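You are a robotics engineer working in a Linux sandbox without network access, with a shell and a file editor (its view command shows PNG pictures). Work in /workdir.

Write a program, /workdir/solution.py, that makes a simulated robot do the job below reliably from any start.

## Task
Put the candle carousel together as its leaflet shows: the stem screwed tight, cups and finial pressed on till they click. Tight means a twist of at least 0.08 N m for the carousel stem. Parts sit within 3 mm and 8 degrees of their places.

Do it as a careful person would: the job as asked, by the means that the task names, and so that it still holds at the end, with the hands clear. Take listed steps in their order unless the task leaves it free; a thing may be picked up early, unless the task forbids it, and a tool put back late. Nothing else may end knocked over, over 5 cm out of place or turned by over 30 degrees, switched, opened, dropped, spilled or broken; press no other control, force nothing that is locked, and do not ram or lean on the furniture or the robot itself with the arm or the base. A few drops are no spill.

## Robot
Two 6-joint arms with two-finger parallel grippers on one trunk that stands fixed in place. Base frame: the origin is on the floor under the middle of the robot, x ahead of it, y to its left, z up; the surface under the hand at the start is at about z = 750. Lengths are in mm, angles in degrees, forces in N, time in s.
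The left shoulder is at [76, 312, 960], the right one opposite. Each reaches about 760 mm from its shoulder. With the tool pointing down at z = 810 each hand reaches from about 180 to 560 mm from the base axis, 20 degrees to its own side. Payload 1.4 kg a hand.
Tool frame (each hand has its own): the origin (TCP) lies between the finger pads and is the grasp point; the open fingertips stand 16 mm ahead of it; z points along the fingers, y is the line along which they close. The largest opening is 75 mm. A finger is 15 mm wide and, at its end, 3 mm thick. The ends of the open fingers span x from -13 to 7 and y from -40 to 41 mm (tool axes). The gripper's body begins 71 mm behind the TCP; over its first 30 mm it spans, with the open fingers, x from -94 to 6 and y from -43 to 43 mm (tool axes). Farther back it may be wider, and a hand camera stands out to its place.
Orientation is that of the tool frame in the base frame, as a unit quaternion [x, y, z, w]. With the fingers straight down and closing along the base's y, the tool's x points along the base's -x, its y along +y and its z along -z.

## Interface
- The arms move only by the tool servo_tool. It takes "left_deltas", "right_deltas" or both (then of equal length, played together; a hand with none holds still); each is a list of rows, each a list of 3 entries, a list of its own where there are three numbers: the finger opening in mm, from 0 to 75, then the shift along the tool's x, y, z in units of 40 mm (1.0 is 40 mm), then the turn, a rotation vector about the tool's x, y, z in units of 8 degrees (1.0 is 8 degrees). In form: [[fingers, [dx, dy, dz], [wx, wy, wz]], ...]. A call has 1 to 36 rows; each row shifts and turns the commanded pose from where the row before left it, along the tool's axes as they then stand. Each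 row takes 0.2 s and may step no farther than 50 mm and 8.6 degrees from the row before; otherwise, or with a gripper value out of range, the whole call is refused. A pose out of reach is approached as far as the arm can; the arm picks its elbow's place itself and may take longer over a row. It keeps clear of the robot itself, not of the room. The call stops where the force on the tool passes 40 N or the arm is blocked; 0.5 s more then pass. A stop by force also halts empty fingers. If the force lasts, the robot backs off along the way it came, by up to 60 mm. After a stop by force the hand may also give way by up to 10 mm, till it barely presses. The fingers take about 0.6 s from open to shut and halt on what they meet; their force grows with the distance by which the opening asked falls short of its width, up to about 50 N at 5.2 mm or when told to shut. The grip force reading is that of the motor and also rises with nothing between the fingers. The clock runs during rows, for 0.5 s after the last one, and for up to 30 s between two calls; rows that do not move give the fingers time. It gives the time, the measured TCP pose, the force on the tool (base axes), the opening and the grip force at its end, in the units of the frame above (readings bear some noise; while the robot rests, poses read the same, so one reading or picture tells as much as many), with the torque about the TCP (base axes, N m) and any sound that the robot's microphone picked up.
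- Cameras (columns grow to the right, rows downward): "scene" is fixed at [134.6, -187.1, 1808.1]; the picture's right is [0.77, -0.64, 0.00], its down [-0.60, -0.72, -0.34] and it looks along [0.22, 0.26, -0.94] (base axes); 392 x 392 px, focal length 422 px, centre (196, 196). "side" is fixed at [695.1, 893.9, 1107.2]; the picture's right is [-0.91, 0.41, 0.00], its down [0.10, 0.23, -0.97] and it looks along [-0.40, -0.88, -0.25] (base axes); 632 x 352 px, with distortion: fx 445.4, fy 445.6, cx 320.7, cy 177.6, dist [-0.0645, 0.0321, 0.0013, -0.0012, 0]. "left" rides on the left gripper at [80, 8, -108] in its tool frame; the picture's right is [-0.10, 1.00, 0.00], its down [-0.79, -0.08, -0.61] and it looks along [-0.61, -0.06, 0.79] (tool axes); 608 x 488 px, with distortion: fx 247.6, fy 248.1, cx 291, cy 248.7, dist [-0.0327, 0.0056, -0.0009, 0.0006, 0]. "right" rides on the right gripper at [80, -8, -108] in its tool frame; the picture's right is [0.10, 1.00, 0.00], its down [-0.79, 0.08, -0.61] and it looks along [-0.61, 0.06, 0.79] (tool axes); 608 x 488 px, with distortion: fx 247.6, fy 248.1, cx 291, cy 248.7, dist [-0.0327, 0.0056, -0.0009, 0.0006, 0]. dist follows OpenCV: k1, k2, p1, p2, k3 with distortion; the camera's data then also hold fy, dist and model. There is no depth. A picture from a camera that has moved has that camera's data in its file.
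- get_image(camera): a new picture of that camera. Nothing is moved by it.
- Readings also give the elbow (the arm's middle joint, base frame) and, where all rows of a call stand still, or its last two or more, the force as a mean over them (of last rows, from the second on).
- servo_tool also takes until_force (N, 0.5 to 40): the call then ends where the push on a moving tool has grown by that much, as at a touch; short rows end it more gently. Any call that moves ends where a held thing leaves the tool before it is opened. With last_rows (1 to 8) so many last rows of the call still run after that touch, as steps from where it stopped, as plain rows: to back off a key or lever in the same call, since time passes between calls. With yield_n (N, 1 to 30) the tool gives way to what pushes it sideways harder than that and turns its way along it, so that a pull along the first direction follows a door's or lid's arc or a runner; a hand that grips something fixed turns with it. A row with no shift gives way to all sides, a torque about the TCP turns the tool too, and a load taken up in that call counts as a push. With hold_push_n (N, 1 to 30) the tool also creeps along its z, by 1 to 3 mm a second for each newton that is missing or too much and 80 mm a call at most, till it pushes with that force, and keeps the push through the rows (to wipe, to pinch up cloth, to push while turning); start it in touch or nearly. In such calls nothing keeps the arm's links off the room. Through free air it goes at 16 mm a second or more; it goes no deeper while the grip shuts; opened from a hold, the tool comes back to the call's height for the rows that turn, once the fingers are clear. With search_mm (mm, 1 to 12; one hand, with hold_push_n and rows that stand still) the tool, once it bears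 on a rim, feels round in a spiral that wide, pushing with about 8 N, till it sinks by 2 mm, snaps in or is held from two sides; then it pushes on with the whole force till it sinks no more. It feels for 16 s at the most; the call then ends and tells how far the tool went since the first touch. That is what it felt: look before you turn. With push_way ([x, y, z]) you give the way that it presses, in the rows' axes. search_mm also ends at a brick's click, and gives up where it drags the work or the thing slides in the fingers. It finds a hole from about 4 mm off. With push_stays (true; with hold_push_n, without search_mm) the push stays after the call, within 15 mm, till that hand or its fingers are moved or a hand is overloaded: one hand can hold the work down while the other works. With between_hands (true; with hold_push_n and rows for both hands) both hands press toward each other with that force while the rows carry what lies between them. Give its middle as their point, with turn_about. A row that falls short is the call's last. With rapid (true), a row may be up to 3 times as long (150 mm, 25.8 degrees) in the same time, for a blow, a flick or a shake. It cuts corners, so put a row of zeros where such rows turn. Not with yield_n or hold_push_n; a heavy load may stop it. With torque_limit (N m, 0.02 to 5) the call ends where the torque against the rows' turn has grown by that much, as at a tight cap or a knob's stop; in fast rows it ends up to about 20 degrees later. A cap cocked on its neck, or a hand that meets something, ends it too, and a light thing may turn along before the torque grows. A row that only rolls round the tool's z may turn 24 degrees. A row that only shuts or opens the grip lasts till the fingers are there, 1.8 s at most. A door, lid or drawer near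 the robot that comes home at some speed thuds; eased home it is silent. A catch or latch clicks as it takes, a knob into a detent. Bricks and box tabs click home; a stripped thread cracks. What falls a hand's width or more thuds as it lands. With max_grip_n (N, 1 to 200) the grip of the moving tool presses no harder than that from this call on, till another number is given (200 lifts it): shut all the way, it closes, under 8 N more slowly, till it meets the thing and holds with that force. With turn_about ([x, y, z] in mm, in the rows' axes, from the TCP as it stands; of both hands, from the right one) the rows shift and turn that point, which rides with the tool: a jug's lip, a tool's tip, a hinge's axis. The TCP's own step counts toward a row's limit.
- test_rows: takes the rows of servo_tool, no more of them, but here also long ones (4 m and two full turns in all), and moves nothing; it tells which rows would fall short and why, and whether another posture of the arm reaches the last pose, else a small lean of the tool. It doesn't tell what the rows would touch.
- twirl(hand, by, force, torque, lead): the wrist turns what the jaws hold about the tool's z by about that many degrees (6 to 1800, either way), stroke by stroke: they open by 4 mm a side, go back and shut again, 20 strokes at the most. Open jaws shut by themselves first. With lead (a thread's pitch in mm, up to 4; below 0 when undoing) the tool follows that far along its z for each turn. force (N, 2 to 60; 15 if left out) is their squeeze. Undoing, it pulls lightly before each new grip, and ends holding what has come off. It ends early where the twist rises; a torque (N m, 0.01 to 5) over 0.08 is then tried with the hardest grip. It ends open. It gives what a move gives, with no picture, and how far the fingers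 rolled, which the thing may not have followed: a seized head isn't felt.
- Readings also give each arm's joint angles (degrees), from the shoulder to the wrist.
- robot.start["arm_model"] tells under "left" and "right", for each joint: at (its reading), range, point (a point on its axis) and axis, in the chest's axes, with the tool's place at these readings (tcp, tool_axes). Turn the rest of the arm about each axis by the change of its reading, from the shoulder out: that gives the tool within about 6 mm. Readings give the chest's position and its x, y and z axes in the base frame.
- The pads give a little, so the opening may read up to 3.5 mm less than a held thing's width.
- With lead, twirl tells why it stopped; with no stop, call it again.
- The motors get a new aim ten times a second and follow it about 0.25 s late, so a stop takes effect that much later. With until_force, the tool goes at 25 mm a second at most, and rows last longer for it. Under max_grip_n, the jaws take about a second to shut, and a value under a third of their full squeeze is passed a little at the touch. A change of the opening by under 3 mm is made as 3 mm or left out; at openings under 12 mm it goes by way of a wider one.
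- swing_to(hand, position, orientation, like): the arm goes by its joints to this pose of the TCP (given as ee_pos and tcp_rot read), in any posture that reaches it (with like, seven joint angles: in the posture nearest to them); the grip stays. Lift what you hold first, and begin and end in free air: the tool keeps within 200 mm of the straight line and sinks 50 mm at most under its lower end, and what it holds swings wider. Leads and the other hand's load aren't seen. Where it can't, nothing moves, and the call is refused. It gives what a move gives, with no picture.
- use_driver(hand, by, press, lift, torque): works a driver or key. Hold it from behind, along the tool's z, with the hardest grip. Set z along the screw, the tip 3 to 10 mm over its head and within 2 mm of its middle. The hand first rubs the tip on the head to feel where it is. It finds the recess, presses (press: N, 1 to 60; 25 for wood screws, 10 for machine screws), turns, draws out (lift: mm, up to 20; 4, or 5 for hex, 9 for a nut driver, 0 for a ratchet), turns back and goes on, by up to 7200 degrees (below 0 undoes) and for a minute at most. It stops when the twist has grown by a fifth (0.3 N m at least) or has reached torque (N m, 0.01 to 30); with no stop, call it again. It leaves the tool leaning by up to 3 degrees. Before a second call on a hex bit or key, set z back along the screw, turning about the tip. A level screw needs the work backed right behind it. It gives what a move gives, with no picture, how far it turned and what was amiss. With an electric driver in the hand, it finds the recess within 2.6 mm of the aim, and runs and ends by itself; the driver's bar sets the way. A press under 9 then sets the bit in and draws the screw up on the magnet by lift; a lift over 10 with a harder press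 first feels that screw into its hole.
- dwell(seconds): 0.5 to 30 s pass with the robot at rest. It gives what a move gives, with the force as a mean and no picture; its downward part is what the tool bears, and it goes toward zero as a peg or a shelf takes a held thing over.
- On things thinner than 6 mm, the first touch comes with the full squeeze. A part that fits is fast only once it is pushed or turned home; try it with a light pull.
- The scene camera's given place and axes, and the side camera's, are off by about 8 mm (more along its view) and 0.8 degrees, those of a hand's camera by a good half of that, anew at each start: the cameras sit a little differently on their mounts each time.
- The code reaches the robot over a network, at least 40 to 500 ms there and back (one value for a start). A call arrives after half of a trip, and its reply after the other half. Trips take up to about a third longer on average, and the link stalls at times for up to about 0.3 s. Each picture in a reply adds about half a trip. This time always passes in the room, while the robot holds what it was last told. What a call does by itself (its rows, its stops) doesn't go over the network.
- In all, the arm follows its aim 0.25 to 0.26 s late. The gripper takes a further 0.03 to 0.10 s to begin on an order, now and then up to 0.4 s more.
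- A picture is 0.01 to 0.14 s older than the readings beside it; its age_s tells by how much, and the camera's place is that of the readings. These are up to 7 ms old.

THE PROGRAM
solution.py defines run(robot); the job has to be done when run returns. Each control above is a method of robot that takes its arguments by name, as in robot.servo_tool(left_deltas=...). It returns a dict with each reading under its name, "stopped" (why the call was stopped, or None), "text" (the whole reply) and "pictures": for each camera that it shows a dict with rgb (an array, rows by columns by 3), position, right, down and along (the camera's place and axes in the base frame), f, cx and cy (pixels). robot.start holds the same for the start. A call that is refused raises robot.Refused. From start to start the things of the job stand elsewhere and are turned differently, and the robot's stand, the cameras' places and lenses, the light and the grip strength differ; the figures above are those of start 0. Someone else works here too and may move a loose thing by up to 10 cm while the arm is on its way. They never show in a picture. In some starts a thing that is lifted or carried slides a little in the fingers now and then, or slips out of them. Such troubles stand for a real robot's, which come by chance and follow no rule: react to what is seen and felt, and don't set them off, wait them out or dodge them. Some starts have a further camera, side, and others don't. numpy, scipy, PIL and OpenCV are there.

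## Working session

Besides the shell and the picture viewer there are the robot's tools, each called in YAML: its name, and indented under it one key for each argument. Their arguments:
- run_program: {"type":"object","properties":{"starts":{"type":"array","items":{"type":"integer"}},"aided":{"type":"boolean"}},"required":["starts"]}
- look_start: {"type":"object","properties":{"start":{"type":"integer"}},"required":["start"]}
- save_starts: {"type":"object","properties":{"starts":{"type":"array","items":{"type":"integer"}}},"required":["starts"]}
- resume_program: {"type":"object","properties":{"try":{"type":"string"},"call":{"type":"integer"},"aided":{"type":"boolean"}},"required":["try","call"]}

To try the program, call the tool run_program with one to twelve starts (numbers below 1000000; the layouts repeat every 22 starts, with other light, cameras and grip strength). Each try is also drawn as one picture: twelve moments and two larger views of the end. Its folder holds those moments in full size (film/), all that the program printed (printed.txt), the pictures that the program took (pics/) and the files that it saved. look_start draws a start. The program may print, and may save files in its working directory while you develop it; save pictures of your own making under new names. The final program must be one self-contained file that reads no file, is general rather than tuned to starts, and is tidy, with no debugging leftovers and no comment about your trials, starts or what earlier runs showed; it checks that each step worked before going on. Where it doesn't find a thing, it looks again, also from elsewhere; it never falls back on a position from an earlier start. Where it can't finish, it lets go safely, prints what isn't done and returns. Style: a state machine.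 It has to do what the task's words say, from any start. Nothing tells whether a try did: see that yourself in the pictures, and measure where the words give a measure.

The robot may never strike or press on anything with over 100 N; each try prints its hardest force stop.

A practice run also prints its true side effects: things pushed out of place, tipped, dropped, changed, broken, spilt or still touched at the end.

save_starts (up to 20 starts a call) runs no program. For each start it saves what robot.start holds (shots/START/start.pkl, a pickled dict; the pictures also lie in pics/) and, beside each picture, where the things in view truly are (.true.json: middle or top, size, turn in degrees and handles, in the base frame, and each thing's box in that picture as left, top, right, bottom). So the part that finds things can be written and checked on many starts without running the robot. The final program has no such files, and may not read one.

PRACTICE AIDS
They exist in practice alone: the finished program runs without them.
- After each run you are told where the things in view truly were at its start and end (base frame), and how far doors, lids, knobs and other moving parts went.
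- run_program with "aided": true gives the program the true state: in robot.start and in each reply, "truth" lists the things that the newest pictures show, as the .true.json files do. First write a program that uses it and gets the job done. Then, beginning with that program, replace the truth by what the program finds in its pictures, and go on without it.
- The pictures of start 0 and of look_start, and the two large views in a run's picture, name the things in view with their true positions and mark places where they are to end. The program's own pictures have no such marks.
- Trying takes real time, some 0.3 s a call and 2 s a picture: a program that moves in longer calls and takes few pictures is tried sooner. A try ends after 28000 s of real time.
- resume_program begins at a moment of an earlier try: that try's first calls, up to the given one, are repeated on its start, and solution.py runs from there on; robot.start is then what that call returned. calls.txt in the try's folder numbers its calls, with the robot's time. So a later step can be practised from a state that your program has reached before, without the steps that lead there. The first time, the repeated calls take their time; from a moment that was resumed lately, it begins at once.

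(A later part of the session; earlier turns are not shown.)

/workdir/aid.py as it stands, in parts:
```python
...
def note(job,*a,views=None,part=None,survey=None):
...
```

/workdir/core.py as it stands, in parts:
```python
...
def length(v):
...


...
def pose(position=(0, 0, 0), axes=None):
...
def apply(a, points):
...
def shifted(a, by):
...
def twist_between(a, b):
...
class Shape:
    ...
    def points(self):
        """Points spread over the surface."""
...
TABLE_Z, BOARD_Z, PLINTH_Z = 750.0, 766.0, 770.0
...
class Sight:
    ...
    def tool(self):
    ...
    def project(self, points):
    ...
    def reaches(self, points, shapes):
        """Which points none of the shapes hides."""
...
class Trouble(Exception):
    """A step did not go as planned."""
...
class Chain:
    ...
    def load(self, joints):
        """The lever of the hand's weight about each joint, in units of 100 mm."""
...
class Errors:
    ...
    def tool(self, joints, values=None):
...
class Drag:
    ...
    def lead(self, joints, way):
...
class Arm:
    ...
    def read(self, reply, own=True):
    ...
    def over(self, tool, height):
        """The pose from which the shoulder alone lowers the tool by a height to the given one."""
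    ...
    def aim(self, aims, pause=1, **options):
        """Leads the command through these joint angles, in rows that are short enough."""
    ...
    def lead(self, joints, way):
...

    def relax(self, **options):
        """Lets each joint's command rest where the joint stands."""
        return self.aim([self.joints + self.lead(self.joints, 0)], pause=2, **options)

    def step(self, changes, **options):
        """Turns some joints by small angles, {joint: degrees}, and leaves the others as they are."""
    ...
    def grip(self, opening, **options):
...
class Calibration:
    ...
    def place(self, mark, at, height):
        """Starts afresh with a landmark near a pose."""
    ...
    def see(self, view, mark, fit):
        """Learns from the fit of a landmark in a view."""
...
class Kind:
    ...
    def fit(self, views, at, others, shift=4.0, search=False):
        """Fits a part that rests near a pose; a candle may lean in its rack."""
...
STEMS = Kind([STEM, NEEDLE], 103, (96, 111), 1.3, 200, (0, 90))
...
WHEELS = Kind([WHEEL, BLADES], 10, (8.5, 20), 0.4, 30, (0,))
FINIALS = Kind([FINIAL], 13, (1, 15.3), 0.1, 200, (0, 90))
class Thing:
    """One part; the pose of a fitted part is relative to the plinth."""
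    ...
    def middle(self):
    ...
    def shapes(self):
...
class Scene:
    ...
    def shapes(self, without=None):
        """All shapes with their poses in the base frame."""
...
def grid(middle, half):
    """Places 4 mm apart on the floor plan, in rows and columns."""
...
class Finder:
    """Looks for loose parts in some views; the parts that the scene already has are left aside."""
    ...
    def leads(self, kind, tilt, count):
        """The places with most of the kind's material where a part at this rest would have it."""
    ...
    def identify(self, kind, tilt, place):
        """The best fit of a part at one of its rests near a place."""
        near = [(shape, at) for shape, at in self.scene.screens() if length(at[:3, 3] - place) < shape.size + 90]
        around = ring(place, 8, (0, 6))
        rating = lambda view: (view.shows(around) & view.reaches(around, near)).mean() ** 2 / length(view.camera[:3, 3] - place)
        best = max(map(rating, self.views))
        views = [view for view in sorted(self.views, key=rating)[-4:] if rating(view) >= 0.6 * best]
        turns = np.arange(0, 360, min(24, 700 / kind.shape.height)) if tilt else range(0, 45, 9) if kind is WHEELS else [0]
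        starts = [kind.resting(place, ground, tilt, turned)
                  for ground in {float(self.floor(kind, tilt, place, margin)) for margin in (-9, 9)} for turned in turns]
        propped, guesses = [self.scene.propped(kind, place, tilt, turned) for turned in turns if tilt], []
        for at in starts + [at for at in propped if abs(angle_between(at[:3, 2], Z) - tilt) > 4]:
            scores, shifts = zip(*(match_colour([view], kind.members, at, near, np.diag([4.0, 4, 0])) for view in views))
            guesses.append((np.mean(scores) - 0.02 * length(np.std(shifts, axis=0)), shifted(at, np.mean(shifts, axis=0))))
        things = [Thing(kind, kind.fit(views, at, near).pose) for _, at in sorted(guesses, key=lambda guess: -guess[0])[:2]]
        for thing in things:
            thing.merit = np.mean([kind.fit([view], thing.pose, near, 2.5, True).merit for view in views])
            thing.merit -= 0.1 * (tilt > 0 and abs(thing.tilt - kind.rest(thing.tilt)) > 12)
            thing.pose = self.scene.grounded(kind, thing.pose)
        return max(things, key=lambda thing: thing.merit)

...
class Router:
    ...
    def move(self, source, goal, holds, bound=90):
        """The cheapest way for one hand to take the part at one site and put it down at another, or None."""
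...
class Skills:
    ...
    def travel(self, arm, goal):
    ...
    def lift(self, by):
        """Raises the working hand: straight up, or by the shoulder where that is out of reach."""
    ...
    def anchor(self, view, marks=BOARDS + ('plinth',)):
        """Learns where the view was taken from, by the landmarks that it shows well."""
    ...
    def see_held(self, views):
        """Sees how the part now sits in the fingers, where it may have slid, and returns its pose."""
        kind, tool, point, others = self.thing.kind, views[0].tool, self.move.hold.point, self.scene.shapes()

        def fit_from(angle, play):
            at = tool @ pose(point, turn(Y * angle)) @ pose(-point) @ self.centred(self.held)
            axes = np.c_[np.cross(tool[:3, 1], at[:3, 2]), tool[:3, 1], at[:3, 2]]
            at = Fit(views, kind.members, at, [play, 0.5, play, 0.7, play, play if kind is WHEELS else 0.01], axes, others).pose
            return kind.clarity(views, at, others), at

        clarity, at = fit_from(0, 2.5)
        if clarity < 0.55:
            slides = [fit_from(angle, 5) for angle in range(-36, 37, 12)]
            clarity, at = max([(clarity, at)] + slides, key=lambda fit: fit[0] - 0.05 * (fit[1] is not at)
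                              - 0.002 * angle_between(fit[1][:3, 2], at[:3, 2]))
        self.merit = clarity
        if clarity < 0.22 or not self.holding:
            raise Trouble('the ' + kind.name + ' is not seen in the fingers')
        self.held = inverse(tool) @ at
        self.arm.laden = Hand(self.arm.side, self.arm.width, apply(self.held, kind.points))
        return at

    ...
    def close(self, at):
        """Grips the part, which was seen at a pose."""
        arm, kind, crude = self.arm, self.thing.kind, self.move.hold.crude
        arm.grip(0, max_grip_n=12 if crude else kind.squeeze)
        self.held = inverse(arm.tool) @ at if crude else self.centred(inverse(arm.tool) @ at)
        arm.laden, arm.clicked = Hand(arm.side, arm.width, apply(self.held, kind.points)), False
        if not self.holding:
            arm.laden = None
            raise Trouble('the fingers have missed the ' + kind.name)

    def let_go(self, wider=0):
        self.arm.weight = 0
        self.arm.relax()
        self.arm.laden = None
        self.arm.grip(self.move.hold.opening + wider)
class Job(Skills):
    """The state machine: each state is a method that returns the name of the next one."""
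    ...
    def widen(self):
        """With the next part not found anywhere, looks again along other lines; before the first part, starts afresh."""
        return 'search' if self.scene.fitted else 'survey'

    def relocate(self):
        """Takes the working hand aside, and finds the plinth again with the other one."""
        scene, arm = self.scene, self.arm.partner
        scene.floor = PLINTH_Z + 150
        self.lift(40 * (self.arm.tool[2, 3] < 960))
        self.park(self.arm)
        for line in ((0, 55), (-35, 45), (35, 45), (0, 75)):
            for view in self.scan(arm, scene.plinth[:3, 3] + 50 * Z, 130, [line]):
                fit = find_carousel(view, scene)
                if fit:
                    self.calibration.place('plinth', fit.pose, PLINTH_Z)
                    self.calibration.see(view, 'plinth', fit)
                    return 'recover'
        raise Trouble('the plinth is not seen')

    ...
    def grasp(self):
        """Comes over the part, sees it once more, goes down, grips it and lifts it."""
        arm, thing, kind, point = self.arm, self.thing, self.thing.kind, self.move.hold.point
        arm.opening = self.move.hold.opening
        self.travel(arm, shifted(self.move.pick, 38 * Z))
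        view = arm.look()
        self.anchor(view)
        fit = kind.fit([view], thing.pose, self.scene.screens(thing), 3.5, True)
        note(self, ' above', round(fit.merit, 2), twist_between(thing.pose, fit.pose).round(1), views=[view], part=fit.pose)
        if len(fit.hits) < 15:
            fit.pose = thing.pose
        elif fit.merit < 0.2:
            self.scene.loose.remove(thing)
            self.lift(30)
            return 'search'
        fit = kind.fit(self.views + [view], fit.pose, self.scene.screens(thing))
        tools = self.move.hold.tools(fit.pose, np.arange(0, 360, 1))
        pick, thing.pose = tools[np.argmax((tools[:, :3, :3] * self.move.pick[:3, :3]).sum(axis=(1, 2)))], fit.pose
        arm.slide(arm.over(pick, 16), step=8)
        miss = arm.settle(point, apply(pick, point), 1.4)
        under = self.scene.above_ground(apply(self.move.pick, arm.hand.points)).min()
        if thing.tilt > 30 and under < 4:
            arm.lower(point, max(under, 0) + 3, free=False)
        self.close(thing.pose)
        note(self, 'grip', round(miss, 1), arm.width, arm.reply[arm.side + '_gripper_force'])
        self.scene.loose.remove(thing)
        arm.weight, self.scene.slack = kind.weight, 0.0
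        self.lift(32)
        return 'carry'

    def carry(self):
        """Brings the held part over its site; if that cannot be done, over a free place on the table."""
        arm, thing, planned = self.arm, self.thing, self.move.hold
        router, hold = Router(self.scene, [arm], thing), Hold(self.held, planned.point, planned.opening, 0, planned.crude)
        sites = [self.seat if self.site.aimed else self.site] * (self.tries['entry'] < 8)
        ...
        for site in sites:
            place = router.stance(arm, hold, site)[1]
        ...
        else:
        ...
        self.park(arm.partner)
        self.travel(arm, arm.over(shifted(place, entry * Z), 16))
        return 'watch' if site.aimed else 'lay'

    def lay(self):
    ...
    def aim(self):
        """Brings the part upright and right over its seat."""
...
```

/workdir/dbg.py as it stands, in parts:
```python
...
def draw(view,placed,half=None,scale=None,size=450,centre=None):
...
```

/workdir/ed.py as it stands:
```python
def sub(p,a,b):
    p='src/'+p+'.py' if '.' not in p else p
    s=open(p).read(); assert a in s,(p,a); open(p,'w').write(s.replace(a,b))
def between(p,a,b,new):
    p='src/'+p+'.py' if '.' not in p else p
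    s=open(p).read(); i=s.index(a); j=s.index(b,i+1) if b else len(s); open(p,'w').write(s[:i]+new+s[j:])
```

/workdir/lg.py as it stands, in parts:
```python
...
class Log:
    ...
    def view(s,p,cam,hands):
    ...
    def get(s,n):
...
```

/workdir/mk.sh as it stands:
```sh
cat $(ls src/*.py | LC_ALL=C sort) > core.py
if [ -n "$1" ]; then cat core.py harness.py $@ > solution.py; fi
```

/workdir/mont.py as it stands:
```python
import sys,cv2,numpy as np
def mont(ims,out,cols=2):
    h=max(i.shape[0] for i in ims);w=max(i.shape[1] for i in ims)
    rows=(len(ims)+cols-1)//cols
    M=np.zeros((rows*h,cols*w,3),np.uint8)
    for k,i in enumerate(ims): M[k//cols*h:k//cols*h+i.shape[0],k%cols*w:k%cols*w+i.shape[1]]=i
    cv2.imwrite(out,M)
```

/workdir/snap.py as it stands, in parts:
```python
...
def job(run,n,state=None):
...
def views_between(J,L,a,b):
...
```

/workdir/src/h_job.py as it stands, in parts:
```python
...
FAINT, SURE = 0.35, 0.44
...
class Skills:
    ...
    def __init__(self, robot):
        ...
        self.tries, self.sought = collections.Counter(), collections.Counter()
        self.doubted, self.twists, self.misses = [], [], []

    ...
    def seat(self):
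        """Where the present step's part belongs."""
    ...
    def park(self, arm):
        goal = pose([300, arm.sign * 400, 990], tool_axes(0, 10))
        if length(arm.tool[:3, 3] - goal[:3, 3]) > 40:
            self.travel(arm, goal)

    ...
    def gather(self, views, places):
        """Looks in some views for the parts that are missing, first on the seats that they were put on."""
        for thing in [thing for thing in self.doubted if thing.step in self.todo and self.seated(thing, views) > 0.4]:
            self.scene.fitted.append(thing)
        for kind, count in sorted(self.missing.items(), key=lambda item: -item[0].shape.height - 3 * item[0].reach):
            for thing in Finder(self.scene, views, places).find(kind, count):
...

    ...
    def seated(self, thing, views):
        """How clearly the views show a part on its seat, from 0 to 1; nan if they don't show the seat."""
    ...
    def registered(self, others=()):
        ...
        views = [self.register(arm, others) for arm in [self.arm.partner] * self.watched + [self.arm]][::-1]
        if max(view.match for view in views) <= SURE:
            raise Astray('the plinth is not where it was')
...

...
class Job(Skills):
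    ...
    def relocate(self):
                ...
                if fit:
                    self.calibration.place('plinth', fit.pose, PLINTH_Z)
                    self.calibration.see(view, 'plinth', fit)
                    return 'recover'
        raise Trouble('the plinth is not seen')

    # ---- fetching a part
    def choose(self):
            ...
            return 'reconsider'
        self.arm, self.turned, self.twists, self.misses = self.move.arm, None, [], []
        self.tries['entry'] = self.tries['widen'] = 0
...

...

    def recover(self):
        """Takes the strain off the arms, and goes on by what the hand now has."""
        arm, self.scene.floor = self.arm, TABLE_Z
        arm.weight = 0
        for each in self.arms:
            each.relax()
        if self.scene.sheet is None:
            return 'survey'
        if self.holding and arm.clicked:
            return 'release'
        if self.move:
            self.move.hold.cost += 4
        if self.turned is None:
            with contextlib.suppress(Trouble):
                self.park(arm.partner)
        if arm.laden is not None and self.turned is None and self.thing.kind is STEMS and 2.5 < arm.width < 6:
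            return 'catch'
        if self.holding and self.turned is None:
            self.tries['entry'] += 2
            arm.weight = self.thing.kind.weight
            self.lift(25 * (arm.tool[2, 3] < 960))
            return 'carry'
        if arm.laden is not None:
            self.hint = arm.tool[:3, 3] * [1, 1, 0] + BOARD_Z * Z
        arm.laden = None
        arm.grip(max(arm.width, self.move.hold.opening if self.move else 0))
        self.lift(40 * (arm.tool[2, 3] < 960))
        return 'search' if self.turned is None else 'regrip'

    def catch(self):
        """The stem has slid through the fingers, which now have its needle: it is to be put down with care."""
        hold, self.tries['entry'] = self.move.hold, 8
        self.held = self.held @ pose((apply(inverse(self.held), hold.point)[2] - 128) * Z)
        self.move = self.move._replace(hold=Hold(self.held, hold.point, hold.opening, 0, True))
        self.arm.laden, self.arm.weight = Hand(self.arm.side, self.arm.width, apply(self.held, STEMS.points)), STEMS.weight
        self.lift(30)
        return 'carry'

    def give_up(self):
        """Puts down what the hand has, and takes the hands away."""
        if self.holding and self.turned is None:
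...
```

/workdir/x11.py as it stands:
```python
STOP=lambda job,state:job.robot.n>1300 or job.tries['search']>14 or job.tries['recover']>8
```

View /workdir/v1.png

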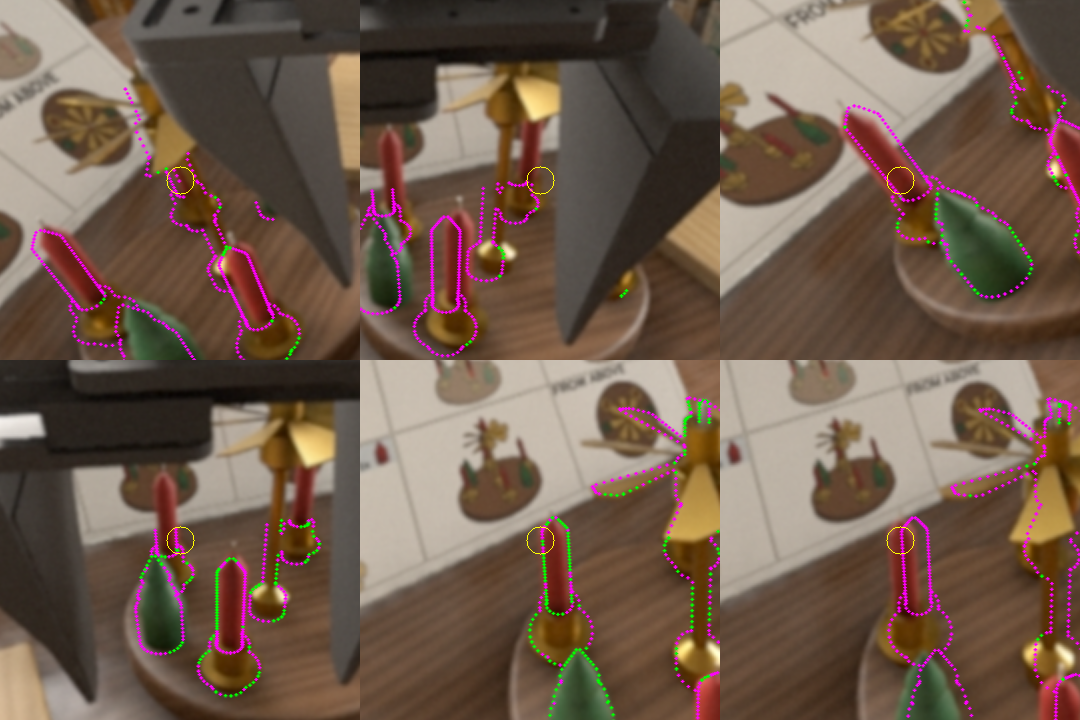

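```bash
cd /workdir; export OMP_NUM_THREADS=1; cat > t82.py <<'E'
from snap import *
for n0,a,b,p in ((791,803,807,[663,-197,758]),(837,850,854,[659,-65,778]),(854,855,858,[704,-88,758]),(810,811,814,[615,-353,758])):
    J,L=job('038_start122',n0,'search')
    V=views_between(J,L,a,b)[-2:]
    for v in V: J.anchor(v)
    F=Finder(J.scene,V,grid(np.array(p[:2],float),(200,200)))
    T=[F.identify(FINIALS,tilt,place) for tilt in FINIALS.rests for place in F.leads(FINIALS,tilt,3)]
    print(n0,[(round(t.merit,2),t.middle.round().tolist()) for t in sorted(T,key=lambda t:-t.merit)[:3]])
E
python t82.py
python - <<'E'
from ed import *
sub('fz_find',"""        for thing in things:
            thing.merit = np.mean([kind.fit([view], thing.pose, near, 2.5, True).merit for view in views])
""","""        alike = [(shape, at) for shape, at in near if shape.colour == kind.shape.colour]
        for thing in things:
            thing.merit = np.mean([kind.fit([view], thing.pose, near, 2.5, True).merit
                                   - 0.4 * (1 - view.reaches(apply(thing.pose, kind.points[::4]), alike).mean()) for view in views])
""")
E
sh mk.sh; python t82.py
```

```text
791 [(np.float64(0.65), [713.0, -118.0, 758.0]), (np.float64(0.56), [703.0, -110.0, 763.0]), (np.float64(0.0), [667.0, -89.0, 783.0])]
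837 [(np.float64(0.44), [705.0, -95.0, 758.0]), (np.float64(0.44), [694.0, -228.0, 763.0]), (np.float64(0.33), [582.0, -103.0, 778.0])]
854 [(np.float64(0.58), [702.0, -95.0, 758.0]), (np.float64(0.56), [553.0, -72.0, 778.0]), (np.float64(0.54), [550.0, -73.0, 783.0])]
810 [(np.float64(0.71), [615.0, -353.0, 758.0]), (np.float64(0.32), [610.0, -358.0, 763.0])]
791 [(np.float64(0.34), [713.0, -118.0, 758.0]), (np.float64(0.25), [703.0, -110.0, 763.0]), (np.float64(0.0), [667.0, -89.0, 783.0])]
837 [(np.float64(0.18), [577.0, -97.0, 783.0]), (np.float64(0.18), [705.0, -95.0, 758.0]), (np.float64(0.17), [582.0, -103.0, 778.0])]
854 [(np.float64(0.31), [550.0, -73.0, 783.0]), (np.float64(0.31), [702.0, -87.0, 759.0]), (np.float64(0.21), [553.0, -72.0, 778.0])]
810 [(np.float64(0.71), [615.0, -353.0, 758.0]), (np.float64(0.32), [610.0, -358.0, 763.0])]
```

```bash
cd /workdir; export OMP_NUM_THREADS=1; python - <<'E'
from ed import *
sub('d_arm','''    def relax(self, **options):
        """Lets each joint's command rest where the joint stands."""
        return self.aim([self.joints + self.lead(self.joints, 0)], pause=2, **options)
''','''    def relax(self, pause=2, **options):
        """Lets each joint's command rest where the joint stands."""
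        return self.aim([self.joints + self.lead(self.joints, 0)], pause, **options)
''')
sub('h_job',"arm.grip(0, max_grip_n=12 if crude else kind.squeeze)","arm.grip(0, pause=7, max_grip_n=12 if crude else kind.squeeze)")
sub('h_job',"if clarity < 0.22 or not self.holding:","if clarity < (0.1 if kind is WHEELS else 0.22) or not self.holding:")
sub('h_job',"""        self.lift(32)
        return 'carry'
""","""        self.lift(32)
        self.confirm_hold()
        return 'carry'
""")
sub('h_job',"""        if not self.holding:
            arm.laden = None
            raise Trouble('the fingers have missed the ' + kind.name)
""","""        if not self.holding:
            arm.laden = None
            raise Trouble('the fingers have missed the ' + kind.name)

    def confirm_hold(self):
        if not self.holding:
            raise Trouble('the ' + self.thing.kind.name + ' is lost')
""")
sub('h_job',"""        self.travel(arm, arm.over(shifted(place, entry * Z), 16))
""","""        self.travel(arm, arm.over(shifted(place, entry * Z), 16))
        self.confirm_hold()
""")
sub('h_job',"return 'search' if self.scene.fitted else 'survey'","return 'relocate' if self.scene.fitted else 'survey'")
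E
sed -n 185,215p runs/038_start102/out.txt | cut -c1-170; echo; sed -n '/choose finial/,$p' runs/038_start107/out.txt | grep -v "anchor\| sight " | cut -c1-190 | head -50; sed -n '/choose finial/,$p' runs/038_start104/out.txt | grep -v "anchor\| sight " | cut -c1-190 | head -40
```

```text
524  sight tree 0.67 [-0.8  1.8 -0.6 -0.1  0.  -0. ] 
524  sight finial 0.72 [-4.8  4.4 -2.  -0.1 -0.1  2.2] 
524 > grasp cpu 139
526 anchor trimmings board 0.73 [ 0.8  0.4 -0.3 -0.3  0.2 -0.9] 
526  above 0.65 [-0.3 -1.1 -0.3  0.  -0.  -0. ] T [477, -225, 795] -90 0 P [553, 56] 178
534 grip 1.5 25.0 25.4 
535 > carry cpu 139
536 > watch cpu 140
539 hover m [0.51 0.45 0.46] miss [ 9.36  7.03 35.12] lean [-1.25 -1.4 ] own [-1.7 -3.7 -0.7] T [631, 61, 835] -114 2 P [553, 56] 178
542 hover m [0.48 0.46 0.44] miss [ 1.93 -1.53 20.43] lean [-0.29 -1.01] own [ 1.6  1.3 -1.6] T [623, 52, 819] -114 2 P [553, 56] 178
544 trim 0.4 [ 2.1  -0.84 20.15] 
enter: the plinth is not where it was
548 > relocate cpu 145
552 > recover cpu 150
556 > carry cpu 151
558 > watch cpu 151
561 hover m [0.45 0.44 0.5 ] miss [ 0.7  -4.5  22.07] lean [-0.64 -0.42] own [2.4 2.6 0.1] T [622, 50, 821] -116 3 P [553, 56] 178
565 trim 0.17 [ 2.18 -0.72 19.56] 
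enter: the plinth is not where it was
569 > relocate cpu 154
573 > recover cpu 159
577 > carry cpu 160
578 > watch cpu 160
581 hover m [0.48 0.44 0.48] miss [ 2.29 -3.47 24.56] lean [-1.41  1.73] own [ 1.3  1.9 -0.6] T [623, 53, 823] -115 4 P [552, 56] 178
583 trim 0.26 [ 1.68 -0.44 18.21] 
587 landed m [0.39 0.48 0.41] miss [-0.84  0.44  3.56] lean [-0.18 -0.43] own [-0.4  1.5 -0.1] T [621, 56, 804] -115 3 P [552, 56] 178
587 > sink cpu 163
591 sunk m [0.38 0.45 0.37] miss [ 0.02  0.22 -0.88] lean [-0.   -0.53] own [-0.3  0.8 -0.1] T [622, 55, 799] -115 3 P [552, 56] 178
591 > release cpu 164
594 > inspect cpu 164
596 check tree 0.54 147 [-0.5  0.2 -0.7  1.   2.   0. ] T [623, 54, 799] -115 0 P [552, 56] 178

773 choose finial [ 576. -199.  774.] 91 r c55 l50 a13 37/40>-15/49 seat 55 
777  target finial 0.85 [ 0.   1.2 -0.3 -0.1  0.1  0.2] T [582, -190, 774] 129 90 P [491, 109] -174
777 > grasp cpu 264
779  above 0.77 [ 0.5  0.3 -0.3  0.2 -0.3  0. ] T [582, -190, 774] 129 90 P [491, 109] -174
788 grip 1.5 14.6 53.3 
789 > carry cpu 265
791 > watch cpu 266
794 hover m [0.44 0.63 0.5 ] miss [-3.15  2.75 24.61] lean [-0.05 -0.46] own [-0.4  1.2  4.2] T [489, 112, 941] 176 2 P [491, 109] -174
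800 trim 0.15 [ 0.27  0.65 22.74] 
804 landed m [0.4  0.68 0.56] miss [-0.75 -1.02  1.74] lean [-2.51  1.83] own [-1.  -0.4  0.5] T [490, 109, 918] 176 3 P [491, 109] -174
804 > press cpu 273
805 press 13 [-0.41 -0.99  1.93] None None 
806 press 17 [ 0.23 -1.58  2.06] None None 
807 press 21 [ 1.03 -2.1   2.18] None None 
808 press 25 [ 0.6  -1.69  2.25] None None 
809 press 29 [-1.51 -0.05 -0.46] stopped in row 8 (right hand): the arm was blocked; the commanded pose is now the measured one None 
press: the finial does not click
809 > recover cpu 273
813 > carry cpu 273
814 > watch cpu 273
817 hover m [0.45 0.62 0.53] miss [ 0.49  2.2  12.72] lean [1.07 0.05] own [-2.4  1.2  2.7] T [493, 112, 929] 176 0 P [491, 109] -174
830 trim 0.2 [ 0.17  0.46 11.64] 
834 landed m [0.36 0.64 0.57] miss [-0.39 -0.32  1.88] lean [1.6  3.11] own [-1.1  0.1 -0.9] T [492, 109, 918] 176 3 P [491, 109] -174
834 > press cpu 280
835 press 13 [ 0.78 -1.27  2.21] None None 
836 press 17 [ 0.71 -1.24  0.97] None snap 
836 > release cpu 280
839 > choose cpu 280
839 > review cpu 280
848 check tree 0.63 114 [ 0.2 -0.8 -0.2  0.1  1.6  0. ] T [560, 116, 799] -126 0 P [491, 109] -174
848 check tree 0.78 144 [ 0.1 -0.4  0.3  1.2  0.6 -0. ] T [422, 102, 799] -119 0 P [491, 109] -174
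848 check candle 0.57 96 [ 0.6 -0.2  0.2  0.1  1.2 -0. ] T [544, 67, 815] 118 0 P [491, 109] -174
848 check candle 0.72 77 [ 0.2 -1.1 -0.5 -0.3  2.6  0. ] T [534, 162, 815] 39 0 P [491, 109] -174
848 check candle 0.8 142 [ 0.6 -1.1 -0.   0.3  0.2 -0. ] T [448, 56, 815] 58 0 P [491, 109] -174
848 check candle 0.78 142 [ 1.6 -1.3  0.3 -0.7 -0.8 -0. ] T [439, 152, 815] 68 0 P [491, 109] -174
end cpu 290.250557551
817 choose finial [ 378. -230.  761.] 90 r c69 l-70 a13 46/35>28/69 seat 69 
821  target finial 0.72 [ 0.   2.8  0.7 -0.  -0.   0.5] T [379, -238, 758] -171 90 P [518, 48] -83
821 > grasp cpu 274
823  above 0.7 [-1.6 -0.8  0.   0.5  0.1 -1.3] T [379, -238, 758] -171 90 P [518, 48] -83
grasp: the fingers have missed the finial
837 > recover cpu 275
842 > search cpu 275
842 > choose cpu 275
842 choose finial [ 379. -228.  759.] 91 r c26 l-87 a13 31/10>165/9 [320.  73. 758.] 107 
844  target finial 0.0 [0. 0. 0. 0. 0. 0.] T [294, -244, 758] 7 90 P [518, 48] -83
844 > search cpu 293
848 found finial 0.72 [ 293. -235.  759.] 91 
848 > choose cpu 294
848 choose finial [ 293. -235.  759.] 91 r c43 l-59 a13 98/30>28/59 seat 43 
850  target finial 0.76 [-0.3 -1.6  2.   0.   0.   0. ] T [294, -244, 758] 7 90 P [518, 48] -83
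850 > grasp cpu 296
852  above 0.78 [-0.6  0.8  1.4  0.1  0.  -0.2] T [294, -244, 758] 7 90 P [518, 48] -83
860 grip 0.7 14.7 50.1 
861 > carry cpu 297
863 > watch cpu 297
866 hover m [0.79 0.74 0.47] miss [ 4.29  4.51 25.1 ] lean [-2.57 -0.27] own [-2.3  0.4  0.5] T [522, 52, 941] 124 3 P [518, 48] -83
872 trim 0.12 [ 0.49  0.57 17.24] 
876 landed m [0.79 0.73 0.43] miss [-0.86 -0.49  1.91] lean [0.6 2.2] own [-2.1 -1.  -0.5] T [517, 48, 919] 125 1 P [518, 48] -83
876 > press cpu 306
877 press 13 [-0.36  0.08  1.79] None None 
878 press 17 [0.09 0.48 0.43] None snap 
878 > release cpu 306
881 > choose cpu 306
881 > review cpu 306
888 check tree 0.74 122 [-0.3 -1.   1.   0.5  0.9 -0. ] T [527, -21, 799] -91 0 P [518, 48] -83
888 check tree 0.8 122 [-0.4  0.  -0.1  0.2  1.4 -0. ] T [509, 118, 799] -91 0 P [518, 48] -83
888 check candle 0.77 75 [ 0.4 -0.1  0.9  0.6 -0.7 -0. ] T [571, 7, 815] 43 0 P [518, 48] -83
888 check candle 0.69 71 [-0.  -1.2  1.  -0.3  0.9 -0. ] T [560, 102, 815] 59 0 P [518, 48] -83
888 check candle 0.85 144 [ 0.1 -0.9  1.7  0.5  0.5  0. ] T [477, -5, 815] 48 0 P [518, 48] -83
888 check candle 0.85 140 [ 0.7 -1.7  0.4 -0.9  0.2  0. ] T [465, 90, 815] 108 0 P [518, 48] -83
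end cpu 313.222040748
```

```bash
cd /workdir; export OMP_NUM_THREADS=1; sed -n 1,60p dbg.py | head -40; python - <<'E'
from lg import *
ims=[]
for run,n in (('038_start102',542),('038_start102',591),('038_start107',804)):
    L=Log(run); V,K,part,S=L.get(n)
    for v in V:
        c=v.project(apply(S.plinth,50*Z))[0]
        ims.append(draw(v,S.shapes(),half=190,centre=np.clip(c,[190,190],[418,298]),size=500))
mont(ims,'v1.png',3)
E
```

```text
from core import *
from mont import mont
import pickle,time
np.set_printoptions(precision=2,suppress=True,linewidth=200)
def readcam(p): return pose(p['position'],Rotation.from_matrix(np.array([p['right'],p['down'],p['along']]).T).as_matrix())
def draw(view,placed,half=None,scale=None,size=450,centre=None):
    O=[(s,view.outline(s,a,placed)) for s,a in placed]; O=[(s,o) for s,o in O if o is not None]
    if not O: return np.zeros((size,size,3),np.uint8)
    uv=np.vstack([o[2] for _,o in O]); c=(uv.min(0)+uv.max(0))/2 if centre is None else np.array(centre)
    half=half or max(np.ptp(uv,axis=0).max()/2+10,20); k=size/(2*half)
    M=np.array([[-k,0,size/2+k*c[0]],[0,-k,size/2+k*c[1]]])
    im=cv2.warpAffine((255*(view.rgb/255)**0.8).astype(np.uint8)[...,::-1].copy(),M,(size,size),flags=cv2.INTER_CUBIC)
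    for s,(P,N,uv,ac,sc) in O:
        off,cl=view.edges(uv,ac,s.colour,2)
        for q,o,w in zip(uv,off,cl):
            cv2.circle(im,tuple(int(v) for v in np.round((M@np.r_[q,1])*16)),18,(0,255,0) if w>.25 and abs(o)<1 else (255,0,255),-1,cv2.LINE_AA,4)
    return im
```

View /workdir/v1.png

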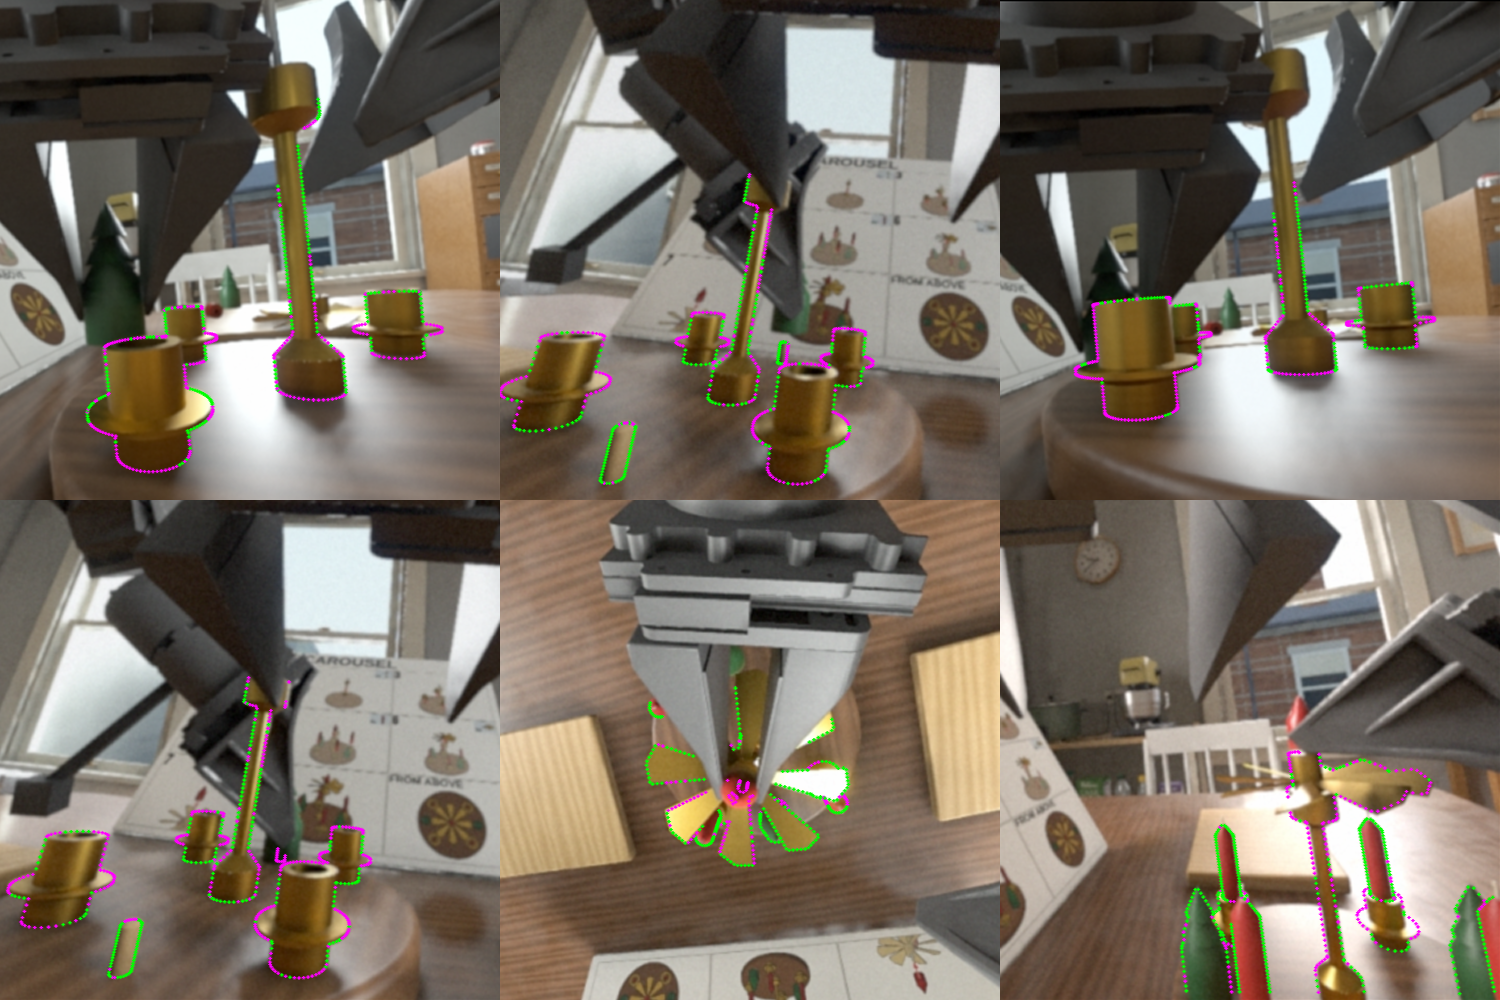

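```bash
cd /workdir; export OMP_NUM_THREADS=1; python - <<'E'
from ed import *
s=open('src/h_job.py').read()
a=s.index("    def recover(self):"); b=s.index("    def catch(self):")
s=s[:a]+'''    def recover(self):
        """Takes the strain off the arms, and goes on by what the hand now has."""
        arm, self.scene.floor = self.arm, TABLE_Z
        arm.weight = 0
        for each in self.arms:
            each.relax()
        if self.scene.sheet is None:
            return 'survey'
        if self.holding and arm.clicked:
            return 'release'
        if self.move:
            self.move.hold.cost += 4
        if self.turned is not None:
            return 'withdraw'
        with contextlib.suppress(Trouble):
            self.park(arm.partner)
        if not self.holding:
            return 'withdraw' if arm.laden is None else 'trace'
        self.tries['entry'] += 2
        arm.weight = self.thing.kind.weight
        self.lift(max(25, self.step.entry + 14) * (arm.tool[2, 3] < 960))
        return 'carry'

    def trace(self):
        """Thinks of where a part that has left the fingers may be: right over its seat, it may have fallen onto it."""
        kind, foot = self.thing.kind, apply(self.arm.tool, self.held[:3, 3])
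        self.hint = self.arm.tool[:3, 3] * [1, 1, 0] + BOARD_Z * Z
        if kind is STEMS and 2.5 < self.arm.width < 6:
            return 'catch'
        if length((foot - self.seat.pose[:3, 3])[:2]) < 8:
            if self.step.finish == 'sink':
                return 'release'
            self.scene.loose.append(Thing(kind, shifted(self.seat.pose, 2 * Z)))
        return 'withdraw'

    def withdraw(self):
        """Opens the hand and raises it."""
        arm, arm.laden = self.arm, None
        arm.grip(max(arm.width, self.move.hold.opening if self.move else 0))
        self.lift(40 * (arm.tool[2, 3] < 960))
        return 'search' if self.turned is None else 'regrip'

'''+s[b:]
s=s.replace("        arm, arm.laden = self.arm, None\n","        arm, self.arm.laden = self.arm, None\n")
open('src/h_job.py','w').write(s)
sub('h_job',"""        if length(arm.tool[:3, 3] - goal[:3, 3]) > 40:
""","""        self.watched = False
        if length(arm.tool[:3, 3] - goal[:3, 3]) > 40:
""")
sub('h_job',"""                if fit:
                    self.calibration.place('plinth', fit.pose, PLINTH_Z)
                    self.calibration.see(view, 'plinth', fit)
                    return 'recover'
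""","""                if fit:
                    self.needed = FAINT if length(twist_between(scene.plinth, fit.pose)) < 10 else SURE
                    self.calibration.place('plinth', fit.pose, PLINTH_Z)
                    self.calibration.see(view, 'plinth', fit)
                    self.park(arm)
                    return 'recover'
""")
sub('h_job',"if max(view.match for view in views) <= SURE:","if max(view.match for view in views) <= self.needed:")
sub('h_job',"self.doubted, self.twists, self.misses = [], [], []","self.doubted, self.twists, self.misses, self.needed = [], [], [], SURE")
sub('h_job',"self.arm, self.turned, self.twists, self.misses = self.move.arm, None, [], []","self.arm, self.turned, self.twists, self.misses, self.needed = self.move.arm, None, [], [], SURE")
sub('h_job',"""        for thing in [thing for thing in self.doubted if thing.step in self.todo and self.seated(thing, views) > 0.4]:
            self.scene.fitted.append(thing)
""","""        for thing in self.doubted:
            if thing.step in self.todo and self.seated(thing, views) > 0.4:
                self.scene.fitted.append(thing)
""")
E
sh mk.sh aid.py x11.py; python -c "import core"; grep -n "self.turned = None" -B3 -A2 src/h_job.py | head -50
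```

```text
36-        self.calibration = Calibration(self.arms)
37-        self.scene = Scene(self.calibration)
38-        self.planner = Planner(self.scene)
39:        self.step = self.thing = self.move = self.site = self.held = self.target = self.turned = None
40-        self.arm, self.hint, self.views, self.watched = self.arms[0], np.array([500.0, 0, BOARD_Z]), [], False
41-        self.tries, self.sought = collections.Counter(), collections.Counter()
--
589-            if self.tight() and self.gauge('tight')[2] < 1.5:
590-                return 'release'
591-        if self.turned > 2 * THREAD:
592:            self.turned = None
593-            raise Trouble('the stem does not take the thread')
594-        self.let_go(6)
--
624-        finally:
625-            self.scene.fitted.remove(stem)
626-        if view.match < FAINT:
627:            self.turned = None
628-            raise Trouble('the stem is not on the plinth')
629-        at = view.camera @ view.plinth @ stem.pose
--
636-        arm, kind = self.arm, self.step.kind
637-        at = inverse(self.scene.plinth) @ arm.tool @ self.held
638-        self.scene.fitted.append(Thing(kind, pose(self.step.seat, swing(at[:3, 2], Z) @ at[:3, :3]), self.step))
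639:        self.turned = None
640-        self.let_go()
641-        self.lift(35)
```

```bash
cd /workdir; export OMP_NUM_THREADS=1; python - <<'E'
from ed import *
sub('h_job',"""        scene, arm = self.scene, self.arm.partner
        scene.floor = PLINTH_Z + 150
""","""        scene, arm = self.scene, self.arm.partner
        if self.turned is not None or self.holding and self.arm.clicked:
            return 'recover'
        scene.floor = PLINTH_Z + 150
""")
E
cat > x14.py <<'E'
STOP=lambda job,state:job.robot.n>1700 or job.tries['survey']>1 or job.tries['recover']>20
class Slipper(Job):
    seen=None
    @property
    def mode(self): return int(round(self.robot.start['left_ee_pos'][0]*10))%4
    def slip(self):
        if self.seen is None: self.seen=set()
        if self.step.kind.name not in self.seen:
            self.seen.add(self.step.kind.name); arm=self.arm; laden=arm.laden
            self.let_go(); self.lift(35); arm.grip(0,pause=6); arm.laden=laden
            note(self,'DROP',self.step.kind.name,arm.width)
            raise Trouble('test drop')
    def sink(self):
        self.slip(); return Job.sink(self)
    def press(self):
        self.slip(); return Job.press(self)
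    def turn(self):
        if self.mode==0 and (self.turned or 0)>200: note(self,'DROP give up'); return 'give_up'
        return Job.turn(self)
    def enter(self):
        if self.mode==1 and len(self.scene.fitted)==2: note(self,'DROP give up'); return 'give_up'
        return Job.enter(self)
def experiment(robot):
    try: Slipper(robot).run()
    except SystemExit: pass
    print('end cpu',time.process_time())
E
sh mk.sh aid.py x14.py; python - <<'E'
import pickle,glob
for d in sorted(glob.glob('runs/038_*')):
    C=pickle.load(open(d+'/calls.pkl','rb'))[1]
    r=[c[3] for c in C if 'right_ee_pos' in c[3]][0]
    print(d,r['left_ee_pos'],r['right_ee_pos'])
E
ls shots | head -50
```

```text
runs/038_start101 [299.7, 398.5, 994.0] [272.0, -448.4, 994.6]
runs/038_start102 [302.4, 398.4, 992.7] [271.5, -450.9, 967.5]
runs/038_start103 [300.5, 400.7, 996.7] [236.8, -489.8, 968.8]
runs/038_start104 [299.8, 400.3, 991.6] [318.5, -97.2, 970.7]
runs/038_start105 [301.7, 400.5, 993.5] [241.2, -489.4, 1009.8]
runs/038_start106 [302.0, 399.2, 992.2] [316.1, -100.8, 970.9]
runs/038_start107 [300.8, 400.7, 992.4] [288.1, -418.0, 1003.4]
runs/038_start108 [302.4, 400.7, 992.6] [254.5, -473.2, 990.2]
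runs/038_start109 [300.6, 400.7, 995.0] [298.4, -149.4, 969.7]
runs/038_start122 [300.4, 399.9, 995.3] [342.1, -195.2, 970.2]
0
1
10
11
12
13
14
15
16
17
18
19
2
20
21
22
23
24
25
26
27
28
29
3
30
31
32
33
34
35
36
37
38
39
4
5
6
7
8
9
```

```bash
cd /workdir; export OMP_NUM_THREADS=1; python - <<'E'
import pickle
for s in range(40):
    r=pickle.load(open(f'shots/{s}/start.pkl','rb')); print(s,int(round(r['left_ee_pos'][0]*10))%4,end=' | ')
E
```

```text
0 2 | 1 2 | 2 0 | 3 1 | 4 0 | 5 3 | 6 2 | 7 1 | 8 0 | 9 2 | 10 1 | 11 0 | 12 2 | 13 3 | 14 2 | 15 3 | 16 0 | 17 1 | 18 3 | 19 0 | 20 0 | 21 1 | 22 0 | 23 2 | 24 1 | 25 0 | 26 2 | 27 0 | 28 3 | 29 0 | 30 0 | 31 0 | 32 0 | 33 3 | 34 3 | 35 2 | 36 0 | 37 1 | 38 0 | 39 2 | 
```

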